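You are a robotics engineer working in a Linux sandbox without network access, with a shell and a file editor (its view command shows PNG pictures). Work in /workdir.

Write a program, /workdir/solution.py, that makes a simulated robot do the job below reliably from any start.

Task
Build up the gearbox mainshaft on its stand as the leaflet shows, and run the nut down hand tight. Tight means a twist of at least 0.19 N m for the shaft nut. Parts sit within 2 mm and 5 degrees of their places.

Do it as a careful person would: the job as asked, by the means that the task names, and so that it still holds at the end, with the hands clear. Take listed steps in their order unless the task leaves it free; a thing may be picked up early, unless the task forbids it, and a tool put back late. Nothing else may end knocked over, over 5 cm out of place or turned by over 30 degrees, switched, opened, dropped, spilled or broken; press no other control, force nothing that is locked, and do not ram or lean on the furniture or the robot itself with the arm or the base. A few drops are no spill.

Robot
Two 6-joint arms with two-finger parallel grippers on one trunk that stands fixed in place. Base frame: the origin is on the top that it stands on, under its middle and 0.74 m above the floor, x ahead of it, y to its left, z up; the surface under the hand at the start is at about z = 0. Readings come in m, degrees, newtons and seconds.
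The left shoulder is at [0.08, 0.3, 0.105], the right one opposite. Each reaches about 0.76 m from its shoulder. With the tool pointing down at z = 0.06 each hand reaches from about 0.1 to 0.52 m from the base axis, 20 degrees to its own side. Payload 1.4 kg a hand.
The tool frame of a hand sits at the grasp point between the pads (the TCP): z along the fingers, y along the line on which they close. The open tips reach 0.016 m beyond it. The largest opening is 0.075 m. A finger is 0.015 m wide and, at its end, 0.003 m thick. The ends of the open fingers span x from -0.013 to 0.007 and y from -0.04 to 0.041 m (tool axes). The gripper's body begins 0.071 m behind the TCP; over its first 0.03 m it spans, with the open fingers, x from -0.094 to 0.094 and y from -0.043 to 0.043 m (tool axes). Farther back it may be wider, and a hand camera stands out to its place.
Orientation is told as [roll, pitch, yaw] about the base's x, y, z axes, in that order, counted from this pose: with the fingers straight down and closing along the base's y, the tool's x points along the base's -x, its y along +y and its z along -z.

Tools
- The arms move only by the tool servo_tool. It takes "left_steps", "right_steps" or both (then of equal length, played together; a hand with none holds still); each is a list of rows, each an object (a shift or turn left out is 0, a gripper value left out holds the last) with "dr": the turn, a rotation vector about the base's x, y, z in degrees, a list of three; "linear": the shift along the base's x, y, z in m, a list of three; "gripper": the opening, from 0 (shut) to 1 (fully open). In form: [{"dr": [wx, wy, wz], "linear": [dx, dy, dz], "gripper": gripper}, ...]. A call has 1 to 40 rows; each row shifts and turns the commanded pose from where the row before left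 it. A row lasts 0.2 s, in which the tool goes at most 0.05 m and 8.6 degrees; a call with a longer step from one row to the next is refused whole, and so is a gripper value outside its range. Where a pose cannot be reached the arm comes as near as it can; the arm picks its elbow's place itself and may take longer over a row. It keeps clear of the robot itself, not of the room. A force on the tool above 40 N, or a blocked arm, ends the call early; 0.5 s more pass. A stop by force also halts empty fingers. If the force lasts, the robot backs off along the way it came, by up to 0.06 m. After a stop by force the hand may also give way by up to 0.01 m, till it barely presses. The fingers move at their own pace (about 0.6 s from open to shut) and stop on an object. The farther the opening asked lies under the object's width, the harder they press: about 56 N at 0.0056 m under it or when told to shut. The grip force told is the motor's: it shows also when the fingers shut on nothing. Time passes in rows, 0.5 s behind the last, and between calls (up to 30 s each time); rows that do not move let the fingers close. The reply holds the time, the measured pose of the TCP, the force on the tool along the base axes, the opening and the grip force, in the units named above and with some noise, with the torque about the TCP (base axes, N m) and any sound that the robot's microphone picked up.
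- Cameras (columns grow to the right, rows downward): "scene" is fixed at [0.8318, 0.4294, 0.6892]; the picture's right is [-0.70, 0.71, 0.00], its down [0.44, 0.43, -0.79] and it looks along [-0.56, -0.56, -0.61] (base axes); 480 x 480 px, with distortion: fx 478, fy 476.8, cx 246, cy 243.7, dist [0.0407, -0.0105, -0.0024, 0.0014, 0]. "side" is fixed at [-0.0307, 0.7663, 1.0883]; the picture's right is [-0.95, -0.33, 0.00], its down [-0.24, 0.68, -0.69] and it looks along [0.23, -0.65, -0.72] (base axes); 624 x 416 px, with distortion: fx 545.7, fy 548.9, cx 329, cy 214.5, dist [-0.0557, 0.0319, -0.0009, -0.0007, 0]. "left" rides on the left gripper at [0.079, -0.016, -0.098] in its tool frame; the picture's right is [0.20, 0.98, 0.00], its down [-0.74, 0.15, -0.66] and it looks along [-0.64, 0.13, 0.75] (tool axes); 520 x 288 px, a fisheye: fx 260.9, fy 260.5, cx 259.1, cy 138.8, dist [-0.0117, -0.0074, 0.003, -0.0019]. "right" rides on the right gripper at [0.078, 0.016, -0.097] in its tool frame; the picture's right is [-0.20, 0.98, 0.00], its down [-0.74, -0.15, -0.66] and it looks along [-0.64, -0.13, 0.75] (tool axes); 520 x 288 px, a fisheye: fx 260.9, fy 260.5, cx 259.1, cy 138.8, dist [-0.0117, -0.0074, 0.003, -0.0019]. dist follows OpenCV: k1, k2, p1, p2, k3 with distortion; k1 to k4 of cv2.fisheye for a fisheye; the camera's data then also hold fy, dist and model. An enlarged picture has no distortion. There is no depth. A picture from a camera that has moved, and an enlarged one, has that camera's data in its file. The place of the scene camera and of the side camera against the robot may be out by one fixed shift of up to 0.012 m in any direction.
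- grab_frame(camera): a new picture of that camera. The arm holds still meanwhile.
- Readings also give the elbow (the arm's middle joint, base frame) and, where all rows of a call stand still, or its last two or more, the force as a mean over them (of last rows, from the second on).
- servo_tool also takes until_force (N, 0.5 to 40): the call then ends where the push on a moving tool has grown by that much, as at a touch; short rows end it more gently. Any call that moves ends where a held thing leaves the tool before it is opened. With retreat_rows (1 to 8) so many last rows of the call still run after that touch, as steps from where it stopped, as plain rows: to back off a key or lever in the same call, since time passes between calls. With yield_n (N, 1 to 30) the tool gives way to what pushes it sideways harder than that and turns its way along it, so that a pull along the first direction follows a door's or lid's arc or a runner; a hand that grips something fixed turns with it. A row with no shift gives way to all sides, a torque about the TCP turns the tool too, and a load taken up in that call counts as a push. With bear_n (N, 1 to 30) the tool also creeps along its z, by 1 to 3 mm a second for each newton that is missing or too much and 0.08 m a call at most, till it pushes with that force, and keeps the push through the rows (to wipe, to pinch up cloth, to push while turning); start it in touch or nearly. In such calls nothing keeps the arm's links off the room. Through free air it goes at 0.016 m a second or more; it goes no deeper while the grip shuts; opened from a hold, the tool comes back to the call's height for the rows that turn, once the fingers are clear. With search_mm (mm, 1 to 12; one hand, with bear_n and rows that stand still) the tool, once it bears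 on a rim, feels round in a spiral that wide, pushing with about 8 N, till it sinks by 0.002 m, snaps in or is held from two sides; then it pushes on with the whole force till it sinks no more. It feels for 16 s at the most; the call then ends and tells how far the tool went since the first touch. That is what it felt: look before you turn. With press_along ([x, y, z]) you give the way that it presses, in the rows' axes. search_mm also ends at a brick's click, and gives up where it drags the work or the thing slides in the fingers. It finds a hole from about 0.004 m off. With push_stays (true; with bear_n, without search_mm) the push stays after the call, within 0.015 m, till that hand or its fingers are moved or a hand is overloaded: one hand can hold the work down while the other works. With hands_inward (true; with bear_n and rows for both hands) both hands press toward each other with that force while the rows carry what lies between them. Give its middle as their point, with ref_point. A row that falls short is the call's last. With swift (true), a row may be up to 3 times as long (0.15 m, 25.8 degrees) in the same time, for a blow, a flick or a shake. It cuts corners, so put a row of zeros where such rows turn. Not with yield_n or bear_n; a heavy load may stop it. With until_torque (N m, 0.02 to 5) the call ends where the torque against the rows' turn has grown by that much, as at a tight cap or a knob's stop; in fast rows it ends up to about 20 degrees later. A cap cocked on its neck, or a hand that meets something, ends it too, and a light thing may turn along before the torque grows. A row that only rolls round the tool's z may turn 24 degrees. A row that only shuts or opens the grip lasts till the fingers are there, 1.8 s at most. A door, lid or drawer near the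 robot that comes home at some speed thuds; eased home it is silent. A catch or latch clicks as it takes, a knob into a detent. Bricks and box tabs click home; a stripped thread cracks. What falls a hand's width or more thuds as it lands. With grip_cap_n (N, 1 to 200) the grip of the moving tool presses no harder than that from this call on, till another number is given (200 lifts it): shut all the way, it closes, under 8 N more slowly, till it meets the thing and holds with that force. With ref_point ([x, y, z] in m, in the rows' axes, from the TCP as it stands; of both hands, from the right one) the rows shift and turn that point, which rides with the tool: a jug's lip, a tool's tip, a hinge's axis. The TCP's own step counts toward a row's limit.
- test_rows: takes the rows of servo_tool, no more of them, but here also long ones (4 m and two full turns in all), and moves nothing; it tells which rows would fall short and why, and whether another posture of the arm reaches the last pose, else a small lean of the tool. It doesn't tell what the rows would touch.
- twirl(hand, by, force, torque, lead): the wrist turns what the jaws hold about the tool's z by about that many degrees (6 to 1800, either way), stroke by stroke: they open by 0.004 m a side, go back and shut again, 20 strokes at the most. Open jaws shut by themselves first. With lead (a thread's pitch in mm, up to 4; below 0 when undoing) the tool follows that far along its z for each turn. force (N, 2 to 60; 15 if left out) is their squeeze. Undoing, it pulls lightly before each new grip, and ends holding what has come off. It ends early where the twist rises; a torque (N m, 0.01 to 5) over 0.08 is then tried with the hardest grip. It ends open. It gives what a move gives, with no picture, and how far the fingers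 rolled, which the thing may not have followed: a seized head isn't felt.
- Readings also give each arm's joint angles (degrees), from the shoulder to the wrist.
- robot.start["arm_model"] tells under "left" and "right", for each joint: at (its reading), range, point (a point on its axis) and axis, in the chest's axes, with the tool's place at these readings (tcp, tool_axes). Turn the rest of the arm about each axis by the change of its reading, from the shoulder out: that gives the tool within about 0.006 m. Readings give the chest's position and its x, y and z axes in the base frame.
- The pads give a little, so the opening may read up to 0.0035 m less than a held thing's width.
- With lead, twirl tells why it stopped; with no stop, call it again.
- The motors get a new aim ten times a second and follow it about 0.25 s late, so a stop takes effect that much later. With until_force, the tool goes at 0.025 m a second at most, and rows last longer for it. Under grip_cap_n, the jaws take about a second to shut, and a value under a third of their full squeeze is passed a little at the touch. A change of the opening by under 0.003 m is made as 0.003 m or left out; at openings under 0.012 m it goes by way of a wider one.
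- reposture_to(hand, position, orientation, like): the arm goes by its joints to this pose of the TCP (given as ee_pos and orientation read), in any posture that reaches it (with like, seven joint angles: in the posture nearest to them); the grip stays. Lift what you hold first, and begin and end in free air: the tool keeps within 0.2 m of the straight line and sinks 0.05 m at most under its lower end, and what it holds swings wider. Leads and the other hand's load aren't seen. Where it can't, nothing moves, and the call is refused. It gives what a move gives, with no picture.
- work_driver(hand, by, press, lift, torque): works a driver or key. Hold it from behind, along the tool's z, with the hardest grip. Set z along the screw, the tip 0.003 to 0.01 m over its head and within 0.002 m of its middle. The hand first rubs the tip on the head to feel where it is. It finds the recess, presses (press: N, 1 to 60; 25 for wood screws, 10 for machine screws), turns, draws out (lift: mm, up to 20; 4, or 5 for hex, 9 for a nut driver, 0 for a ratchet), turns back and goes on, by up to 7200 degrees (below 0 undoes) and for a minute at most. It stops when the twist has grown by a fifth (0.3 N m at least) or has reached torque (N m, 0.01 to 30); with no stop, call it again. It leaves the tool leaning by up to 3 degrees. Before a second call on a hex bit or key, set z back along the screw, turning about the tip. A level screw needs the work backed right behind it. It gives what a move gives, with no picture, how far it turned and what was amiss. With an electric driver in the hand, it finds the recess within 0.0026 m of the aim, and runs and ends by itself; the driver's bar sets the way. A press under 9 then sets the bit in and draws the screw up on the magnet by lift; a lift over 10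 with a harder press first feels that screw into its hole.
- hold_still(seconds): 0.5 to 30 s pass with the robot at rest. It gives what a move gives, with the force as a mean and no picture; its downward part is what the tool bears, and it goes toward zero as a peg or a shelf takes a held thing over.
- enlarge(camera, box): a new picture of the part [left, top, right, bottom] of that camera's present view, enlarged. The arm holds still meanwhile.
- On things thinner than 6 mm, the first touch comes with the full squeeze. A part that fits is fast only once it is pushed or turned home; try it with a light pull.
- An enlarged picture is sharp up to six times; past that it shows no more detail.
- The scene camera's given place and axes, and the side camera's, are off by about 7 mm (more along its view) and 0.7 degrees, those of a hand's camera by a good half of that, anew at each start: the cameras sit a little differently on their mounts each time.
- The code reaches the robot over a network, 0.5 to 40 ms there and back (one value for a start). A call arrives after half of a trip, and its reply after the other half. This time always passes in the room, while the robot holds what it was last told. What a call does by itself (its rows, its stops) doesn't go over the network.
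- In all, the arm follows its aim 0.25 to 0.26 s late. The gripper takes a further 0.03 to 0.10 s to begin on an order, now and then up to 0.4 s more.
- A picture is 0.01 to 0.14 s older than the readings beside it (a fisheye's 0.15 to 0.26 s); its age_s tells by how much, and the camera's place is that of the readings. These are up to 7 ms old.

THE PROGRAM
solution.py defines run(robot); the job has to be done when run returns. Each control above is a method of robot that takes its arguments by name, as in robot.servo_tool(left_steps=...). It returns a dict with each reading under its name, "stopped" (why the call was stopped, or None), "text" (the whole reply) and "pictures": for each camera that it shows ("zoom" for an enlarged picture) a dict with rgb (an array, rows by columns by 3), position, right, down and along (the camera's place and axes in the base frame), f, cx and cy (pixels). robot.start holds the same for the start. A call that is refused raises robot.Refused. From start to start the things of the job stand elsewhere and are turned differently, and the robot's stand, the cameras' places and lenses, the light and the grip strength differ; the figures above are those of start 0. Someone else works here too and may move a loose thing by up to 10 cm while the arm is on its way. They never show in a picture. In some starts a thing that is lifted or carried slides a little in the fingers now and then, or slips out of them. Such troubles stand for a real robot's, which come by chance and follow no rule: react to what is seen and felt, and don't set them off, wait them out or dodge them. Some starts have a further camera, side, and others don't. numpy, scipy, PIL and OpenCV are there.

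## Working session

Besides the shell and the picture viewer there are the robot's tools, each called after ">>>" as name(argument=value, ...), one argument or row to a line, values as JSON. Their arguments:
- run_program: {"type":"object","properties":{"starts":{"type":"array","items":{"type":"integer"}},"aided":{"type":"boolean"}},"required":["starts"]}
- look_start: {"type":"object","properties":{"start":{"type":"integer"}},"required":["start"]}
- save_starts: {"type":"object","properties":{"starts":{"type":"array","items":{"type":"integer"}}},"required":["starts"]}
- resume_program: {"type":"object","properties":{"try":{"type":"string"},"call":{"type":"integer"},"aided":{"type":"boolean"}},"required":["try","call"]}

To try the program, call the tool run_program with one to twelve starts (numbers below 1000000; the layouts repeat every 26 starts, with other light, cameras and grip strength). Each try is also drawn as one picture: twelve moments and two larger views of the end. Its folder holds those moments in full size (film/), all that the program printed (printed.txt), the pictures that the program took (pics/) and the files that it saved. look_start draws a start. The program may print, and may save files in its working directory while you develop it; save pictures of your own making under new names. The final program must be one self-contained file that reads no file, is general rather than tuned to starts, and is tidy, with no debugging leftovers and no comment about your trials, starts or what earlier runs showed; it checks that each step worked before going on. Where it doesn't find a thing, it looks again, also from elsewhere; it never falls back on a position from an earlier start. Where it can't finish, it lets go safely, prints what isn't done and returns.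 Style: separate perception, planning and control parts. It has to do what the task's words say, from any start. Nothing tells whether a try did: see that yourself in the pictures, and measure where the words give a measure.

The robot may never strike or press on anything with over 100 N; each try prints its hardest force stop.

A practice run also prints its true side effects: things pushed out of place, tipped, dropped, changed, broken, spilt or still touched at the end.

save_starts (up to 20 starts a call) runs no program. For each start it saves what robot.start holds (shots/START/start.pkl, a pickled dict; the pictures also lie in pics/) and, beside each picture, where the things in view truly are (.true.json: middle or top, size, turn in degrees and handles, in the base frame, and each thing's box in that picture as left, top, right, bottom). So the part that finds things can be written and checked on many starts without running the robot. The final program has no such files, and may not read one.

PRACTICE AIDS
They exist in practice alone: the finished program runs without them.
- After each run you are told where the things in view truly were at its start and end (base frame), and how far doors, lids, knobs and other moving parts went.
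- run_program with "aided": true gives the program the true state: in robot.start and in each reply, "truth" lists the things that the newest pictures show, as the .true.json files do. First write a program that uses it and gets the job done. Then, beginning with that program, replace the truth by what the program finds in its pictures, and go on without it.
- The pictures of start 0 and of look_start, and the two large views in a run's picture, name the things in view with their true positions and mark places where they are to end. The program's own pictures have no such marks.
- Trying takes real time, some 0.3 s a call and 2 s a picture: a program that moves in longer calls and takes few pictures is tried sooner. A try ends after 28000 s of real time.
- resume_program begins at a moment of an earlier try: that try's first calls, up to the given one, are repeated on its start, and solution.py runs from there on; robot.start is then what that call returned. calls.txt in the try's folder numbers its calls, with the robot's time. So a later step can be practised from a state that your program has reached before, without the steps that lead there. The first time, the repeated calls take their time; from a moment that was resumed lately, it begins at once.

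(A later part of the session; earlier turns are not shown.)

>>> run_program(
  starts=[79,81,82,85,88,89,90,92,94,96,99,101],
)

```text
start 79: the program ran to its end; ended at 1320 s after 1243 calls; force stops 0; side effects: none; picture: runs/028_start79/film.png
truly, at the start (base frame, m): thrust washer middle [0.244, 0.272, 0.019], turned -114.0 degrees; large needle bearing middle [0.097, -0.115, 0.014], turned -39.0 degrees; large gear middle [0.13, -0.001, 0.014], turned 38.0 degrees; synchro ring middle [0.209, 0.195, 0.02], turned -114.0 degrees; synchro hub middle [0.354, -0.161, 0.008], turned 88.0 degrees; selector sleeve middle [0.382, 0.086, 0.012], turned 53.0 degrees; synchro ring middle [0.174, 0.118, 0.02], turned -114.0 degrees; small needle bearing middle [0.274, -0.137, 0.013], turned -97.0 degrees; small gear middle [0.277, -0.275, 0.013], turned -65.0 degrees; spacer middle [0.466, -0.265, 0.006], turned -123.0 degrees; ball bearing middle [0.164, -0.206, 0.007], turned 2.0 degrees; shaft nut middle [0.34, 0.256, 0.008], turned -38.0 degrees; parts board middle [0.209, 0.195, 0.008], turned -114.0 degrees; leaflet middle [0.552, 0.095, 0.133], turned -88.0 degrees
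truly, at the end (base frame, m): thrust washer middle [0.3, 0.0, 0.053], turned 149.0 degrees; large needle bearing middle [0.3, 0.0, 0.069], turned -32.0 degrees; large gear middle [0.3, 0.0, 0.069], turned 10.0 degrees; synchro ring middle [0.3, 0.0, 0.079], turned -62.0 degrees; synchro hub middle [0.3, 0.0, 0.091], turned 90.0 degrees; selector sleeve middle [0.3, 0.0, 0.09], turned 10.0 degrees; synchro ring middle [0.3, 0.0, 0.103], turned -58.0 degrees; small gear middle [0.3, 0.0, 0.112], turned -1.0 degrees; spacer middle [0.3, 0.0, 0.131], turned -77.0 degrees; ball bearing middle [0.3, 0.0, 0.144], turned 32.0 degrees; shaft nut middle [0.3, 0.0, 0.16], turned -152.0 degrees; parts board middle [0.209, 0.195, 0.008], turned -114.0 degrees
 1316s #1241 MSG The mainshaft is built up and its nut is tight.
cpu 133

start 81: the program ran to its end; ended at 1643 s after 1258 calls; force stops 0; side effects: none; picture: runs/028_start81/film.png
truly, at the start (base frame, m): thrust washer middle [0.143, 0.182, 0.019], turned -58.0 degrees; large needle bearing middle [0.44, -0.184, 0.014], turned 103.0 degrees; large gear middle [0.436, 0.337, 0.014], turned 103.0 degrees; synchro ring middle [0.188, 0.11, 0.02], turned -58.0 degrees; synchro hub middle [0.338, 0.095, 0.008], turned -54.0 degrees; selector sleeve middle [0.483, 0.21, 0.012], turned -93.0 degrees; synchro ring middle [0.233, 0.037, 0.02], turned -58.0 degrees; small needle bearing middle [0.168, -0.207, 0.013], turned -87.0 degrees; small gear middle [0.225, -0.351, 0.013], turned -59.0 degrees; spacer middle [0.324, -0.287, 0.006], turned -122.0 degrees; ball bearing middle [0.175, -0.104, 0.007], turned 159.0 degrees; shaft nut middle [0.364, 0.216, 0.008], turned -150.0 degrees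; leaflet middle [0.594, -0.071, 0.133], turned -93.0 degrees; parts board middle [0.188, 0.11, 0.008], turned -58.0 degrees
truly, at the end (base frame, m): thrust washer middle [0.3, -0.1, 0.053], turned -133.0 degrees; large needle bearing middle [0.426, -0.217, 0.016], turned 158.0 degrees; large gear middle [0.436, 0.337, 0.014], turned 103.0 degrees; synchro ring middle [0.188, 0.11, 0.02], turned -58.0 degrees; synchro hub middle [0.338, 0.095, 0.008], turned -54.0 degrees; selector sleeve middle [0.483, 0.21, 0.012], turned -93.0 degrees; synchro ring middle [0.233, 0.037, 0.02], turned -58.0 degrees; small needle bearing middle [0.168, -0.207, 0.013], turned -87.0 degrees; small gear middle [0.225, -0.351, 0.013], turned -59.0 degrees; spacer middle [0.324, -0.287, 0.006], turned -122.0 degrees; ball bearing middle [0.175, -0.104, 0.007], turned 159.0 degrees; shaft nut middle [0.364, 0.216, 0.008], turned -150.0 degrees; parts board middle [0.188, 0.11, 0.008], turned -58.0 degrees
  187s #166 STOP stopped in row 4 (right hand): the held thing left the tool; the commanded pose is now the measured one 
  187s #166 MSG the right arm was stopped on its way (stopped in row 4 (right hand): the held thing left the tool; the commanded pose is now the measured one); trying again
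  385s #310 MSG the large needle bearing is not where it was; trying again
  701s #550 MSG the large needle bearing is not to be seen; trying again
 1017s #787 MSG the large needle bearing is not to be seen; trying again
 1326s #1022 MSG the large needle bearing is not to be seen; trying again
 1639s #1255 MSG the large needle bearing is not to be seen; trying again
 1640s #1256 MSG Stopped: the large needle bearing could not be fitted. Not fitted: large needle bearing, large gear, lower synchro ring, synchro hub, selector sleeve, upper synchro ring, small needle bearing, small gear, spacer, ball bearing, shaft nut.
cpu 345

start 82: the program ran to its end; ended at 2065 s after 1515 calls; force stops 0; side effects: none; picture: runs/028_start82/film.png
truly, at the start (base frame, m): thrust washer middle [0.247, 0.209, 0.019], turned -103.0 degrees; large needle bearing middle [0.306, -0.423, 0.014], turned 39.0 degrees; large gear middle [0.093, 0.084, 0.014], turned 97.0 degrees; synchro ring middle [0.228, 0.126, 0.02], turned -103.0 degrees; synchro hub middle [0.229, -0.428, 0.008], turned -142.0 degrees; selector sleeve middle [0.376, 0.226, 0.012], turned -164.0 degrees; synchro ring middle [0.208, 0.043, 0.02], turned -103.0 degrees; small needle bearing middle [0.399, -0.401, 0.013], turned -5.0 degrees; small gear middle [0.307, -0.28, 0.013], turned -111.0 degrees; spacer middle [0.199, -0.099, 0.006], turned -64.0 degrees; ball bearing middle [0.421, -0.168, 0.007], turned -79.0 degrees; shaft nut middle [0.437, -0.065, 0.008], turned 152.0 degrees; parts board middle [0.228, 0.126, 0.008], turned -103.0 degrees; leaflet middle [0.586, -0.021, 0.133], turned -90.0 degrees
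truly, at the end (base frame, m): thrust washer middle [0.281, 0.167, 0.008], turned -105.0 degrees; large needle bearing middle [0.306, -0.423, 0.014], turned 39.0 degrees; large gear middle [0.093, 0.084, 0.014], turned 97.0 degrees; synchro ring middle [0.228, 0.126, 0.02], turned -103.0 degrees; synchro hub middle [0.229, -0.428, 0.008], turned -142.0 degrees; selector sleeve middle [0.376, 0.226, 0.012], turned -164.0 degrees; synchro ring middle [0.208, 0.043, 0.02], turned -103.0 degrees; small needle bearing middle [0.399, -0.401, 0.013], turned -5.0 degrees; small gear middle [0.307, -0.28, 0.013], turned -111.0 degrees; spacer middle [0.199, -0.099, 0.006], turned -64.0 degrees; ball bearing middle [0.421, -0.168, 0.007], turned -79.0 degrees; shaft nut middle [0.437, -0.065, 0.008], turned 152.0 degrees; parts board middle [0.228, 0.126, 0.008], turned -103.0 degrees
  158s #127 STOP stopped in row 7 (left hand): the held thing left the tool; the commanded pose is now the measured one 
  158s #127 MSG the left arm was stopped on its way (stopped in row 7 (left hand): the held thing left the tool; the commanded pose is now the measured one); trying again
  475s #356 MSG the thrust washer is not to be seen; trying again
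  788s #585 MSG the thrust washer is not to be seen; trying again
 1104s #814 MSG the thrust washer is not to be seen; trying again
 1420s #1047 MSG the thrust washer is not to be seen; trying again
 1735s #1278 MSG the thrust washer is not to be seen; trying again
 2062s #1512 MSG the thrust washer is not to be seen; trying again
 2064s #1513 MSG Stopped: the thrust washer could not be fitted. Not fitted: thrust washer, large needle bearing, large gear, lower synchro ring, synchro hub, selector sleeve, upper synchro ring, small needle bearing, small gear, spacer, ball bearing, shaft nut.
cpu 490

start 85: the program ran to its end; ended at 1329 s after 1292 calls; force stops 0; side effects: none; picture: runs/028_start85/film.png
truly, at the start (base frame, m): thrust washer middle [0.233, 0.128, 0.019], turned -119.0 degrees; large needle bearing middle [0.391, -0.244, 0.014], turned -27.0 degrees; large gear middle [0.407, -0.009, 0.014], turned -42.0 degrees; synchro ring middle [0.192, 0.053, 0.02], turned -119.0 degrees; synchro hub middle [0.423, -0.131, 0.008], turned 164.0 degrees; selector sleeve middle [0.421, 0.215, 0.012], turned -155.0 degrees; synchro ring middle [0.152, -0.022, 0.02], turned -119.0 degrees; small needle bearing middle [0.379, -0.433, 0.013], turned -137.0 degrees; small gear middle [0.258, -0.255, 0.013], turned -106.0 degrees; spacer middle [0.101, -0.182, 0.006], turned 97.0 degrees; ball bearing middle [0.25, -0.344, 0.007], turned 65.0 degrees; shaft nut middle [0.421, 0.074, 0.008], turned -92.0 degrees; leaflet middle [0.575, -0.059, 0.133], turned -91.0 degrees; parts board middle [0.192, 0.053, 0.008], turned -119.0 degrees
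truly, at the end (base frame, m): thrust washer middle [0.3, -0.1, 0.053], turned -148.0 degrees; large needle bearing middle [0.3, -0.1, 0.069], turned 4.0 degrees; large gear middle [0.3, -0.1, 0.069], turned -23.0 degrees; synchro ring middle [0.3, -0.1, 0.079], turned -138.0 degrees; synchro hub middle [0.3, -0.1, 0.091], turned 150.0 degrees; selector sleeve middle [0.3, -0.1, 0.09], turned 149.0 degrees; synchro ring middle [0.3, -0.1, 0.103], turned -141.0 degrees; small gear middle [0.3, -0.1, 0.112], turned -59.0 degrees; spacer middle [0.3, -0.1, 0.131], turned 62.0 degrees; ball bearing middle [0.3, -0.1, 0.144], turned 137.0 degrees; shaft nut middle [0.3, -0.1, 0.16], turned 179.0 degrees
  640s #671 STOP stopped in row 7 (right hand): the held thing left the tool; the commanded pose is now the measured one 
  640s #671 MSG the right hand was stopped (stopped in row 7 (right hand): the held thing left the tool; the commanded pose is now the measured one); trying again
 1324s #1290 MSG The mainshaft is built up and its nut is tight.
cpu 141

start 88: the program ran to its end; ended at 1329 s after 1253 calls; force stops 0; side effects: none; picture: runs/028_start88/film.png
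truly, at the start (base frame, m): thrust washer middle [0.164, 0.204, 0.019], turned -85.0 degrees; large needle bearing middle [0.27, -0.304, 0.014], turned 94.0 degrees; large gear middle [0.394, 0.244, 0.014], turned 20.0 degrees; synchro ring middle [0.171, 0.119, 0.02], turned -85.0 degrees; synchro hub middle [0.296, 0.099, 0.008], turned -15.0 degrees; selector sleeve middle [0.393, 0.031, 0.012], turned -15.0 degrees; synchro ring middle [0.178, 0.034, 0.02], turned -85.0 degrees; small needle bearing middle [0.193, -0.041, 0.013], turned 169.0 degrees; small gear middle [0.231, -0.181, 0.013], turned -53.0 degrees; spacer middle [0.086, -0.107, 0.006], turned 145.0 degrees; ball bearing middle [0.343, -0.418, 0.007], turned -66.0 degrees; shaft nut middle [0.24, 0.358, 0.008], turned -7.0 degrees; leaflet middle [0.572, -0.069, 0.133], turned -86.0 degrees; parts board middle [0.171, 0.119, 0.008], turned -85.0 degrees
truly, at the end (base frame, m): thrust washer middle [0.3, -0.05, 0.053], turned -163.0 degrees; large needle bearing middle [0.3, -0.05, 0.069], turned 171.0 degrees; large gear middle [0.3, -0.05, 0.069], turned -26.0 degrees; synchro ring middle [0.3, -0.05, 0.079], turned -135.0 degrees; synchro hub middle [0.3, -0.05, 0.091], turned -30.0 degrees; selector sleeve middle [0.3, -0.05, 0.09], turned 10.0 degrees; synchro ring middle [0.3, -0.05, 0.103], turned -127.0 degrees; small needle bearing middle [0.3, -0.05, 0.112], turned 153.0 degrees; small gear middle [0.3, -0.05, 0.112], turned -23.0 degrees; spacer middle [0.3, -0.05, 0.131], turned 140.0 degrees; ball bearing middle [0.3, -0.05, 0.144], turned 4.0 degrees; shaft nut middle [0.3, -0.05, 0.16], turned -96.0 degrees; parts board middle [0.171, 0.119, 0.008], turned -85.0 degrees
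 1324s #1251 MSG The mainshaft is built up and its nut is tight.
cpu 126

start 89: the program ran to its end; ended at 1334 s after 1311 calls; force stops 0; side effects: none; picture: runs/028_start89/film.png
truly, at the start (base frame, m): thrust washer middle [0.224, 0.259, 0.019], turned -86.0 degrees; large needle bearing middle [0.176, -0.457, 0.014], turned 17.0 degrees; large gear middle [0.421, 0.256, 0.014], turned -84.0 degrees; synchro ring middle [0.23, 0.174, 0.02], turned -86.0 degrees; synchro hub middle [0.189, -0.34, 0.008], turned -26.0 degrees; selector sleeve middle [0.14, -0.121, 0.012], turned 35.0 degrees; synchro ring middle [0.236, 0.089, 0.02], turned -86.0 degrees; small needle bearing middle [0.296, -0.501, 0.013], turned -145.0 degrees; small gear middle [0.259, -0.222, 0.013], turned -60.0 degrees; spacer middle [0.481, -0.328, 0.006], turned -45.0 degrees; ball bearing middle [0.314, -0.355, 0.007], turned 115.0 degrees; shaft nut middle [0.23, -0.001, 0.008], turned 4.0 degrees; parts board middle [0.23, 0.174, 0.008], turned -86.0 degrees; leaflet middle [0.622, -0.034, 0.133], turned -76.0 degrees
truly, at the end (base frame, m): thrust washer middle [0.3, -0.1, 0.053], turned -68.0 degrees; large needle bearing middle [0.3, -0.1, 0.069], turned 140.0 degrees; large gear middle [0.3, -0.1, 0.069], turned -139.0 degrees; synchro ring middle [0.3, -0.1, 0.079], turned -70.0 degrees; synchro hub middle [0.3, -0.1, 0.091], turned -30.0 degrees; selector sleeve middle [0.3, -0.1, 0.09], turned 50.0 degrees; synchro ring middle [0.3, -0.1, 0.103], turned -130.0 degrees; small needle bearing middle [0.3, -0.1, 0.112], turned -65.0 degrees; small gear middle [0.3, -0.1, 0.112], turned -21.0 degrees; spacer middle [0.3, -0.1, 0.131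], turned 28.0 degrees; ball bearing middle [0.3, -0.1, 0.144], turned 167.0 degrees; shaft nut middle [0.3, -0.1, 0.16], turned -60.0 degrees; parts board middle [0.23, 0.174, 0.008], turned -86.0 degrees
  625s #661 STOP stopped in row 6 (right hand): the held thing left the tool; the commanded pose is now the measured one 
  625s #661 MSG the right hand was stopped (stopped in row 6 (right hand): the held thing left the tool; the commanded pose is now the measured one); trying again
  742s #791 STOP stopped in row 6 (right hand): the held thing left the tool; the commanded pose is now the measured one 
  742s #791 MSG the right arm was stopped on its way (stopped in row 6 (right hand): the held thing left the tool; the commanded pose is now the measured one); trying again
 1330s #1309 MSG The mainshaft is built up and its nut is tight.
cpu 131

start 90: the program ran to its end; ended at 1273 s after 1232 calls; force stops 0; side effects: none; picture: runs/028_start90/film.png
truly, at the start (base frame, m): thrust washer middle [0.171, 0.085, 0.019], turned -104.0 degrees; large needle bearing middle [0.433, -0.291, 0.014], turned 102.0 degrees; large gear middle [0.416, -0.021, 0.014], turned 101.0 degrees; synchro ring middle [0.149, 0.003, 0.02], turned -104.0 degrees; synchro hub middle [0.303, -0.365, 0.008], turned 134.0 degrees; selector sleeve middle [0.359, 0.14, 0.012], turned 56.0 degrees; synchro ring middle [0.128, -0.079, 0.02], turned -104.0 degrees; small needle bearing middle [0.281, -0.546, 0.013], turned -149.0 degrees; small gear middle [0.262, -0.463, 0.013], turned -104.0 degrees; spacer middle [0.379, -0.471, 0.006], turned -50.0 degrees; ball bearing middle [0.08, -0.455, 0.007], turned -142.0 degrees; shaft nut middle [0.262, 0.226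, 0.008], turned -61.0 degrees; leaflet middle [0.617, -0.184, 0.133], turned -99.0 degrees; parts board middle [0.149, 0.003, 0.008], turned -104.0 degrees
truly, at the end (base frame, m): thrust washer middle [0.3, -0.2, 0.053], turned -164.0 degrees; large needle bearing middle [0.3, -0.2, 0.069], turned 103.0 degrees; large gear middle [0.3, -0.2, 0.069], turned 84.0 degrees; synchro ring middle [0.3, -0.2, 0.079], turned -155.0 degrees; synchro hub middle [0.3, -0.2, 0.091], turned 150.0 degrees; selector sleeve middle [0.3, -0.2, 0.09], turned 30.0 degrees; synchro ring middle [0.3, -0.2, 0.103], turned -146.0 degrees; small needle bearing middle [0.3, -0.2, 0.112], turned -79.0 degrees; small gear middle [0.3, -0.2, 0.112], turned -43.0 degrees; spacer middle [0.3, -0.2, 0.131], turned 0.0 degrees; ball bearing middle [0.3, -0.2, 0.144], turned -14.0 degrees; shaft nut middle [0.3, -0.2, 0.16], turned 162.0 degrees
 1269s #1230 MSG The mainshaft is built up and its nut is tight.
cpu 102

start 92: the program ran to its end; ended at 1160 s after 1123 calls; force stops 0; side effects: none; picture: runs/028_start92/film.png
truly, at the start (base frame, m): thrust washer middle [0.253, 0.225, 0.019], turned -65.0 degrees; large needle bearing middle [0.158, -0.079, 0.014], turned 55.0 degrees; large gear middle [0.29, -0.263, 0.014], turned 99.0 degrees; synchro ring middle [0.288, 0.148, 0.02], turned -65.0 degrees; synchro hub middle [0.412, -0.383, 0.008], turned 97.0 degrees; selector sleeve middle [0.505, 0.223, 0.012], turned -68.0 degrees; synchro ring middle [0.323, 0.07, 0.02], turned -65.0 degrees; small needle bearing middle [0.45, -0.105, 0.013], turned 165.0 degrees; small gear middle [0.267, -0.357, 0.013], turned -100.0 degrees; spacer middle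 [0.084, -0.169, 0.006], turned -20.0 degrees; ball bearing middle [0.164, -0.447, 0.007], turned -120.0 degrees; shaft nut middle [0.138, 0.136, 0.008], turned 41.0 degrees; parts board middle [0.288, 0.148, 0.008], turned -65.0 degrees; leaflet middle [0.606, -0.049, 0.133], turned -86.0 degrees
truly, at the end (base frame, m): thrust washer middle [0.3, -0.1, 0.053], turned -62.0 degrees; large needle bearing middle [0.3, -0.1, 0.069], turned 39.0 degrees; large gear middle [0.3, -0.1, 0.069], turned 149.0 degrees; synchro ring middle [0.3, -0.1, 0.079], turned -62.0 degrees; synchro hub middle [0.3, -0.1, 0.091], turned 150.0 degrees; selector sleeve middle [0.3, -0.1, 0.09], turned -110.0 degrees; synchro ring middle [0.3, -0.1, 0.103], turned -65.0 degrees; small needle bearing middle [0.3, -0.1, 0.112], turned 170.0 degrees; small gear middle [0.3, -0.1, 0.112], turned -26.0 degrees; spacer middle [0.3, -0.1, 0.131], turned -92.0 degrees; ball bearing middle [0.3, -0.1, 0.144], turned 0.0 degrees; shaft nut middle [0.3, -0.1, 0.16], turned -30.0 degrees; parts board middle [0.288, 0.147, 0.008], turned -65.0 degrees
  412s #409 STOP stopped in row 6 (left hand): the held thing left the tool; the commanded pose is now the measured one 
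  412s #409 MSG the left arm was stopped on its way (stopped in row 6 (left hand): the held thing left the tool; the commanded pose is now the measured one); trying again
 1154s #1121 MSG The mainshaft is built up and its nut is tight.
cpu 118

start 94: the program ran to its end; ended at 1318 s after 1263 calls; force stops 0; side effects: none; picture: runs/028_start94/film.png
truly, at the start (base frame, m): thrust washer middle [0.157, 0.209, 0.019], turned -89.0 degrees; large needle bearing middle [0.294, -0.255, 0.014], turned -94.0 degrees; large gear middle [0.395, 0.034, 0.014], turned -167.0 degrees; synchro ring middle [0.158, 0.124, 0.02], turned -89.0 degrees; synchro hub middle [0.144, -0.193, 0.008], turned 102.0 degrees; selector sleeve middle [0.338, 0.194, 0.012], turned -113.0 degrees; synchro ring middle [0.16, 0.039, 0.02], turned -89.0 degrees; small needle bearing middle [0.399, -0.408, 0.013], turned -40.0 degrees; small gear middle [0.386, -0.268, 0.013], turned -124.0 degrees; spacer middle [0.265, -0.393, 0.006], turned 85.0 degrees; ball bearing middle [0.414, -0.129, 0.007], turned -119.0 degrees; shaft nut middle [0.439, 0.152, 0.008], turned -126.0 degrees; leaflet middle [0.604, -0.141, 0.133], turned -84.0 degrees; parts board middle [0.158, 0.124, 0.008], turned -89.0 degrees
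truly, at the end (base frame, m): thrust washer middle [0.3, -0.1, 0.053], turned -131.0 degrees; large needle bearing middle [0.3, -0.1, 0.069], turned -96.0 degrees; large gear middle [0.3, -0.1, 0.069], turned -163.0 degrees; synchro ring middle [0.3, -0.1, 0.079], turned -140.0 degrees; synchro hub middle [0.3, -0.1, 0.091], turned 150.0 degrees; selector sleeve middle [0.3, -0.1, 0.09], turned -150.0 degrees; synchro ring middle [0.3, -0.1, 0.103], turned -141.0 degrees; small needle bearing middle [0.3, -0.1, 0.112], turned 17.0 degrees; small gear middle [0.3, -0.1, 0.112], turned -90.0 degrees; spacer middle [0.3, -0.1, 0.131], turned 167.0 degrees; ball bearing middle [0.3, -0.1, 0.144], turned -114.0 degrees; shaft nut middle [0.3, -0.1, 0.16], turned 140.0 degrees; parts board middle [0.158, 0.124, 0.008], turned -89.0 degrees
 1313s #1261 MSG The mainshaft is built up and its nut is tight.
cpu 138

start 96: the program ran to its end; ended at 1353 s after 1346 calls; force stops 1, the hardest at 41 N; side effects: none; picture: runs/028_start96/film.png
truly, at the start (base frame, m): thrust washer middle [0.125, 0.093, 0.019], turned -79.0 degrees; large needle bearing middle [0.422, -0.113, 0.014], turned 49.0 degrees; large gear middle [0.326, -0.026, 0.014], turned 6.0 degrees; synchro ring middle [0.142, 0.009, 0.02], turned -79.0 degrees; synchro hub middle [0.42, -0.186, 0.008], turned -74.0 degrees; selector sleeve middle [0.42, 0.117, 0.012], turned -59.0 degrees; synchro ring middle [0.159, -0.074, 0.02], turned -79.0 degrees; small needle bearing middle [0.298, -0.316, 0.013], turned -160.0 degrees; small gear middle [0.24, -0.4, 0.013], turned -69.0 degrees; spacer middle [0.256, -0.532, 0.006], turned -83.0 degrees; ball bearing middle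 [0.194, -0.294, 0.007], turned 28.0 degrees; shaft nut middle [0.31, 0.322, 0.008], turned -69.0 degrees; leaflet middle [0.613, -0.068, 0.133], turned -80.0 degrees; parts board middle [0.142, 0.009, 0.008], turned -79.0 degrees
truly, at the end (base frame, m): thrust washer middle [0.3, -0.15, 0.053], turned -144.0 degrees; large needle bearing middle [0.3, -0.15, 0.069], turned 73.0 degrees; large gear middle [0.3, -0.15, 0.069], turned -9.0 degrees; synchro ring middle [0.3, -0.15, 0.079], turned -136.0 degrees; synchro hub middle [0.3, -0.15, 0.091], turned -90.0 degrees; selector sleeve middle [0.3, -0.15, 0.09], turned -70.0 degrees; synchro ring middle [0.3, -0.15, 0.103], turned -141.0 degrees; small gear middle [0.3, -0.15, 0.112], turned 12.0 degrees; spacer middle [0.3, -0.15, 0.131], turned -1.0 degrees; ball bearing middle [0.3, -0.15, 0.144], turned 86.0 degrees; shaft nut middle [0.3, -0.15, 0.16], turned 110.0 degrees
  211s #213 STOP stopped in row 3 (right hand): the force on the tool passed its limit at 41 N (the readings are from after the stop); the commanded pose is now the measured one 
 1349s #1344 MSG The mainshaft is built up and its nut is tight.
cpu 133

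start 99: the program ran to its end; ended at 1399 s after 1345 calls; force stops 0; side effects: none; picture: runs/028_start99/film.png
truly, at the start (base frame, m): thrust washer middle [0.235, 0.22, 0.019], turned -90.0 degrees; large needle bearing middle [0.411, -0.204, 0.014], turned 167.0 degrees; large gear middle [0.34, 0.022, 0.014], turned -167.0 degrees; synchro ring middle [0.235, 0.135, 0.02], turned -90.0 degrees; synchro hub middle [0.321, -0.236, 0.008], turned 41.0 degrees; selector sleeve middle [0.43, 0.125, 0.012], turned 70.0 degrees; synchro ring middle [0.235, 0.05, 0.02], turned -90.0 degrees; small needle bearing middle [0.418, -0.345, 0.013], turned 78.0 degrees; small gear middle [0.311, -0.342, 0.013], turned -80.0 degrees; spacer middle [0.197, -0.046, 0.006], turned 51.0 degrees; ball bearing middle [0.153, -0.211, 0.007], turned 166.0 degrees; shaft nut middle [0.106, 0.069, 0.008], turned -18.0 degrees; parts board middle [0.235, 0.135, 0.008], turned -90.0 degrees; leaflet middle [0.605, -0.056, 0.133], turned -92.0 degrees
truly, at the end (base frame, m): thrust washer middle [0.3, -0.1, 0.053], turned -77.0 degrees; large needle bearing middle [0.3, -0.1, 0.069], turned -168.0 degrees; large gear middle [0.3, -0.1, 0.069], turned -175.0 degrees; synchro ring middle [0.3, -0.099, 0.079], turned -137.0 degrees; synchro hub middle [0.3, -0.1, 0.091], turned 90.0 degrees; selector sleeve middle [0.3, -0.1, 0.09], turned 30.0 degrees; synchro ring middle [0.3, -0.1, 0.103], turned -132.0 degrees; small needle bearing middle [0.3, -0.1, 0.112], turned 125.0 degrees; small gear middle [0.3, -0.1, 0.112], turned -30.0 degrees; spacer middle [0.3, -0.1, 0.131], turned 30.0 degrees; ball bearing middle [0.3, -0.1, 0.144], turned -163.0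 degrees; shaft nut middle [0.3, -0.1, 0.16], turned -121.0 degrees; parts board middle [0.235, 0.135, 0.008], turned -90.0 degrees
 1394s #1343 MSG The mainshaft is built up and its nut is tight.
cpu 132

start 101: the program ran to its end; ended at 1441 s after 1369 calls; force stops 0; side effects: none; picture: runs/028_start101/film.png
truly, at the start (base frame, m): thrust washer middle [0.237, 0.336, 0.019], turned -91.0 degrees; large needle bearing middle [0.119, -0.087, 0.014], turned -78.0 degrees; large gear middle [0.359, 0.128, 0.014], turned 18.0 degrees; synchro ring middle [0.236, 0.251, 0.02], turned -91.0 degrees; synchro hub middle [0.394, -0.088, 0.008], turned 79.0 degrees; selector sleeve middle [0.053, 0.101, 0.012], turned -32.0 degrees; synchro ring middle [0.234, 0.166, 0.02], turned -91.0 degrees; small needle bearing middle [0.192, 0.005, 0.013], turned -123.0 degrees; small gear middle [0.272, -0.223, 0.013], turned -124.0 degrees; spacer middle [0.324, -0.347, 0.006], turned 178.0 degrees; ball bearing middle [0.376, -0.178, 0.007], turned -85.0 degrees; shaft nut middle [0.32, 0.367, 0.008], turned -80.0 degrees; parts board middle [0.236, 0.251, 0.008], turned -91.0 degrees; leaflet middle [0.592, 0.105, 0.133], turned -78.0 degrees
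truly, at the end (base frame, m): thrust washer middle [0.3, 0.0, 0.053], turned 140.0 degrees; large needle bearing middle [0.3, 0.0, 0.069], turned -82.0 degrees; large gear middle [0.3, 0.0, 0.069], turned -3.0 degrees; synchro ring middle [0.3, 0.0, 0.079], turned -69.0 degrees; synchro hub middle [0.3, 0.0, 0.091], turned 90.0 degrees; selector sleeve middle [0.3, 0.0, 0.09], turned 50.0 degrees; synchro ring middle [0.3, 0.0, 0.103], turned 24.0 degrees; small gear middle [0.3, 0.0, 0.112], turned -83.0 degrees; spacer middle [0.3, 0.0, 0.131], turned -121.0 degrees; ball bearing middle [0.3, 0.0, 0.144], turned -55.0 degrees; shaft nut middle [0.3, 0.0, 0.16], turned 132.0 degrees; parts board middle [0.235, 0.251, 0.008], turned -91.0 degrees
  549s #528 STOP stopped in row 5 (left hand): the held thing left the tool; the commanded pose is now the measured one 
  549s #528 MSG the left arm was stopped on its way (stopped in row 5 (left hand): the held thing left the tool; the commanded pose is now the measured one); trying again
 1437s #1367 MSG The mainshaft is built up and its nut is tight.
cpu 141
```

```bash
cd /workdir && for s in 81 82 85 89 92 101; do echo "== $s"; grep -n -B6 -A8 "held thing left" runs/028_start$s/trace.txt | cut -c1-200 | head -50; done
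```

```text
== 81
56-  177s #155 loose_part large needle bearing 0.48 [ 441.  -189.3    0.5] off [ 0.5 -0.3  0.5] tilt 0.2
57-  179s #158 settle True n=3 [-0.3 -0.4 -1.3] mm [-0.2  0.3 -0.4] deg
58-  181s #160 settle True n=0 [-0.2 -0.1 -0.2] mm [-0.1  0.1  0.1] deg
59-  182s #161 grip 0.0 F[-3.3 -0.9  0.5] T[-0.04, 0.02, -0.07] w30.8
60-  185s #164 held 0.48 [14.1  0.2 29.9] lean 29.9 roll -0.7 yaw 18.1 change [ 1.9  0.2 -0.3] 0.7 deg w30.8
61-  185s #164 >come_over_shaft right facing 39 swerve 0
62:  187s #166 STOP stopped in row 4 (right hand): the held thing left the tool; the commanded pose is now the measured one 
63:  187s #166 MSG the right arm was stopped on its way (stopped in row 4 (right hand): the held thing left the tool; the commanded pose is now the measured one); trying again
64-  187s #166 >recover large needle bearing
65-  188s #167 grip 47.1 F[ 0.6 -0.1 -0.5] T[0.01, 0.02, -0.01] w46.7
66-  191s #169 visit right True [ 341.9 -197.4  150. ]
67-  196s #174 visit right True [ 360. -300.  150.]
68-  200s #178 visit right True [ 229.1 -238.4  110. ]
69-  204s #181 visit right True [ 213.2 -171.4  110. ]
70-  212s #185 visit right True [ 213.2 -171.4  110. ]
71-  218s #189 visit right True [312.8 -87.9 200. ]
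== 82
32-  144s #111 loose_part thrust washer 0.65 [249.6 213.4  16.8] off [-0.2 -0.2  0.8] tilt 0.3
33-  145s #113 settle True n=2 [ 0.1 -1.   0.5] mm [ 0.  -0.4 -0.5] deg
34-  152s #121 settle True n=6 [-0.6  0.  -0.8] mm [-0.2  0.4  0.2] deg
35-  153s #122 grip 0.0 F[-0.4  0.9  5.1] T[0.02, -0.07, 0.0] w40.6
36-  155s #125 held 0.63 [ 2.6  0.1 12.1] lean 35.0 roll -0.6 yaw -84.8 change [-0.1  0.1 -0.3] 0.1 deg w40.6
37-  155s #125 >come_over_shaft left facing -59 swerve 0
38:  158s #127 STOP stopped in row 7 (left hand): the held thing left the tool; the commanded pose is now the measured one 
39:  158s #127 MSG the left arm was stopped on its way (stopped in row 7 (left hand): the held thing left the tool; the commanded pose is now the measured one); trying again
40-  158s #127 >recover thrust washer
41-  159s #128 grip 58.0 F[-0.3  0.3  0.8] T[0.02, 0.0, 0.05] w57.8
42-  162s #130 visit left True [197.9 184.3 110. ]
43-  165s #134 visit left True [229.1 238.4 110. ]
44-  170s #137 visit left True [213.2 171.4 110. ]
45-  178s #141 visit left True [213.2 171.4 110. ]
46-  181s #144 visit left True [289.8 107.2 150. ]
47-  188s #149 visit left True [ 94.7 103.  110. ]
== 85
302-  629s #656 grip 52.0 F[-0.4 -0.3 -2.4] T[-0.01, -0.03, -0.02] w51.7
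303-  631s #660 loose_part spacer 0.65 [ 330.8 -241.8    0.1] off [4.1 1.  0.1] tilt 0.1
304-  633s #663 loose_part spacer 0.59 [ 331.1 -242.1    0.1] off [ 0.2 -0.2  0.1] tilt 0.3
305-  635s #665 settle True n=2 [ 0.4 -0.4 -1.1] mm [-0.   0.3 -0.1] deg
306-  637s #668 settle True n=1 [-0.1 -0.3 -0.5] mm [ 0.1  0.2 -0. ] deg
307-  639s #669 grip 0.0 F[-0.6  0.2  4.2] T[-0.06, 0.1, 0.02] w34.7
308:  640s #671 STOP stopped in row 7 (right hand): the held thing left the tool; the commanded pose is now the measured one 
309:  640s #671 MSG the right hand was stopped (stopped in row 7 (right hand): the held thing left the tool; the commanded pose is now the measured one); trying again
310-  640s #671 >recover spacer
311-  642s #672 grip 52.0 F[-0.2  0.8 -0.1] T[-0.01, 0.02, -0.02] w52.0
312-  643s #674 withdraw n=2
313-  645s #676 visit right True [ 229.1 -238.4  110. ]
314-  645s #678 note spacer[ 330.6 -241.5    0. ]
315-  645s #678 fetching [ 330.6 -241.5    0. ] right facing=42.2 lean=25.0 cost=0.1 opening=52.0 
316-  648s #679 relax n=1 F[-1.  -0.1 -1.1] T[0.01, 0.0, -0.01] w52.0
317-  649s #680 grip 52.0 F[-0.4  0.   0.2] T[0.04, 0.01, -0.05] w52.0
== 89
311-  611s #643 grip 52.0 F[2.4 1.7 1.3] T[0.02, -0.05, -0.02] w52.3
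312-  614s #647 loose_part spacer 0.63 [ 482.1 -329.9    0.3] off [0.4 1.7 0.3] tilt 0.3
313-  616s #650 loose_part spacer 0.58 [ 482.6 -330.1    0. ] off [ 0.5 -0.2  0. ] tilt 0.4
314-  617s #651 settle True n=1 [-0.2  0.4 -0.3] mm [-0.   0.1  0.1] deg
315-  622s #658 settle True n=5 [ 0.4 -0.   0.3] mm [0.  0.8 0. ] deg
316-  624s #659 grip 0.0 F[-3.2  1.  -0.2] T[-0.03, -0.06, -0.02] w34.7
317:  625s #661 STOP stopped in row 6 (right hand): the held thing left the tool; the commanded pose is now the measured one 
318:  625s #661 MSG the right hand was stopped (stopped in row 6 (right hand): the held thing left the tool; the commanded pose is now the measured one); trying again
319-  625s #661 >recover spacer
320-  627s #662 grip 52.0 F[-0.4  0.  -0.4] T[0.01, 0.02, -0.02] w52.3
321-  628s #664 withdraw n=2
322-  630s #666 visit right True [ 360. -300.  150.]
323-  630s #668 note spacer[ 480.4 -339.2    0. ]
324-  630s #668 fetching [ 480.4 -339.2    0. ] right facing=-35.3 lean=25.0 cost=0.6 opening=52.0 
325-  633s #669 grip 52.0 F[ 0.5 -0.2 -2.1] T[-0.07, -0.04, -0.05] w52.3
326-  636s #673 loose_part spacer 0.63 [ 482.4 -342.     0.1] off [ 2.  -2.8  0.1] tilt 0.3
--
383-  731s #780 loose_part shaft nut 0.63 [228.9   1.5  -0.1] off [-0.9 -0.9 -0.1] tilt 0.3
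384-  732s #782 settle True n=2 [-0.3  0.1 -0.5] mm [-0.2  0.4 -0. ] deg
385-  735s #785 settle True n=1 [ 0.2 -0.2  0.1] mm [ 0.1 -0.2  0. ] deg
386-  736s #786 grip 0.0 F[-0.7 -3.   4.7] T[0.04, 0.02, 0.02] w29.0
387-  738s #789 held 0.42 [ 6.6 -0.1 22.8] lean 24.7 roll -0.0 yaw 89.9 change [ 0.  -0.1 -0.2] 0.1 deg w29.0
388-  738s #789 >come_over_shaft right facing 67 swerve 27
389:  742s #791 STOP stopped in row 6 (right hand): the held thing left the tool; the commanded pose is now the measured one 
390:  742s #791 MSG the right arm was stopped on its way (stopped in row 6 (right hand): the held thing left the tool; the commanded pose is now the measured one); trying again
391-  742s #791 >recover shaft nut
392-  743s #792 grip 51.0 F[ 0.6  0.9 -0.1] T[-0.02, 0.01, 0.02] w50.8
393-  745s #794 visit right True [210.  -40.2 150. ]
394-  745s #797 note shaft nut[237.1  14.7   0. ]
395-  745s #797 fetching [237.1  14.7   0. ] right facing=36.0 lean=25.0 cost=1.8 opening=51.0 
396-  751s #798 grip 51.0 F[-1.4 -2.2 -1.8] T[0.05, 0.0, 0.06] w50.8
397-  753s #802 loose_part shaft nut 0.67 [238.3  16.4   0.2] off [1.2 1.7 0.2] tilt 0.3
398-  755s #805 loose_part shaft nut 0.66 [238.8  16.6   0.2] off [0.6 0.2 0.2] tilt 0.4
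== 92
174-  400s #395 loose_part selector sleeve 0.54 [505.9 224.7  -0.1] off [ 0.5 -0.4 -0.1] tilt 0.3
175-  401s #396 settle True n=1 [-0.5  0.6  1.1] mm [-0.1  0.1 -0. ] deg
176-  407s #403 settle True n=5 [-0.1 -1.   0.1] mm [ 0.2  0.4 -0.3] deg
177-  408s #404 grip 0.0 F[-4.1  0.9 -0.2] T[-0.08, -0.13, 0.03] w59.1
178-  410s #407 held 0.52 [ 7.1  0.1 19.1] lean 29.3 roll -0.1 yaw -51.8 change [ 0.4  0.1 -0.3] 0.1 deg w59.1
179-  410s #407 >come_over_shaft left facing -59 swerve 0
180:  412s #409 STOP stopped in row 6 (left hand): the held thing left the tool; the commanded pose is now the measured one 
181:  412s #409 MSG the left arm was stopped on its way (stopped in row 6 (left hand): the held thing left the tool; the commanded pose is now the measured one); trying again
182-  412s #409 >recover selector sleeve
183-  414s #410 grip 75.0 F[ 0.4 -0.2 -0.1] T[0.01, -0.02, 0.0] w74.2
184-  416s #412 visit left True [341.9 197.4 150. ]
185-  416s #414 note selector sleeve[453.9 255.1   0. ]
186-  416s #414 fetching [453.9 255.1   0. ] left facing=-6.5 lean=30.0 cost=1.2 opening=75.0 
187-  419s #415 grip 75.0 F[ 0.1  0.2 -2.3] T[-0.07, -0.05, -0.02] w74.2
188-  422s #419 loose_part selector sleeve 0.59 [452.3 257.6   0.1] off [-1.5  2.5  0.1] tilt 0.2
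189-  424s #422 loose_part selector sleeve 0.57 [453.3 256.9   0.1] off [ 1.  -0.6  0.1] tilt 0.3
== 101
228-  537s #514 loose_part upper synchro ring 0.66 [234.1 165.   16.7] off [ 0.5 -1.6  0.7] tilt 0.4
229-  540s #518 settle True n=4 [ 0.1 -0.9  0.4] mm [-0.2  0.   0.2] deg
230-  544s #522 settle True n=2 [ 0.  -0.5 -0.2] mm [0.1 0.1 0.2] deg
231-  545s #523 grip 0.0 F[0.1 0.4 3.1] T[-0.06, 0.06, 0.02] w50.2
232-  547s #526 held 0.69 [ 5.6  0.1 16.8] lean 24.9 roll -0.2 yaw -93.0 change [ 1.1  0.1 -0.1] 0.3 deg w50.2
233-  547s #526 >come_over_shaft left facing -52 swerve 0
234:  549s #528 STOP stopped in row 5 (left hand): the held thing left the tool; the commanded pose is now the measured one 
235:  549s #528 MSG the left arm was stopped on its way (stopped in row 5 (left hand): the held thing left the tool; the commanded pose is now the measured one); trying again
236-  549s #528 >recover upper synchro ring
237-  550s #529 grip 64.7 F[-1.   0.1  1.3] T[-0.01, -0.01, -0.03] w65.0
238-  553s #531 visit left True [197.9 184.3 110. ]
239-  553s #533 note upper synchro ring[302.5 223.7   0. ]
240-  553s #533 fetching [302.5 223.7   0. ] left facing=-17.5 lean=25.0 cost=0.2 opening=64.7 
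241-  556s #534 grip 64.7 F[-0.9  2.3 -1.8] T[-0.08, -0.03, -0.03] w65.0
242-  559s #538 loose_part upper synchro ring 0.61 [303.  225.6  -0. ] off [ 0.5  1.9 -0. ] tilt 0.1
243-  561s #541 loose_part upper synchro ring 0.58 [303.5 225.2  -0.1] off [ 0.5 -0.3 -0.1] tilt 0.1
```

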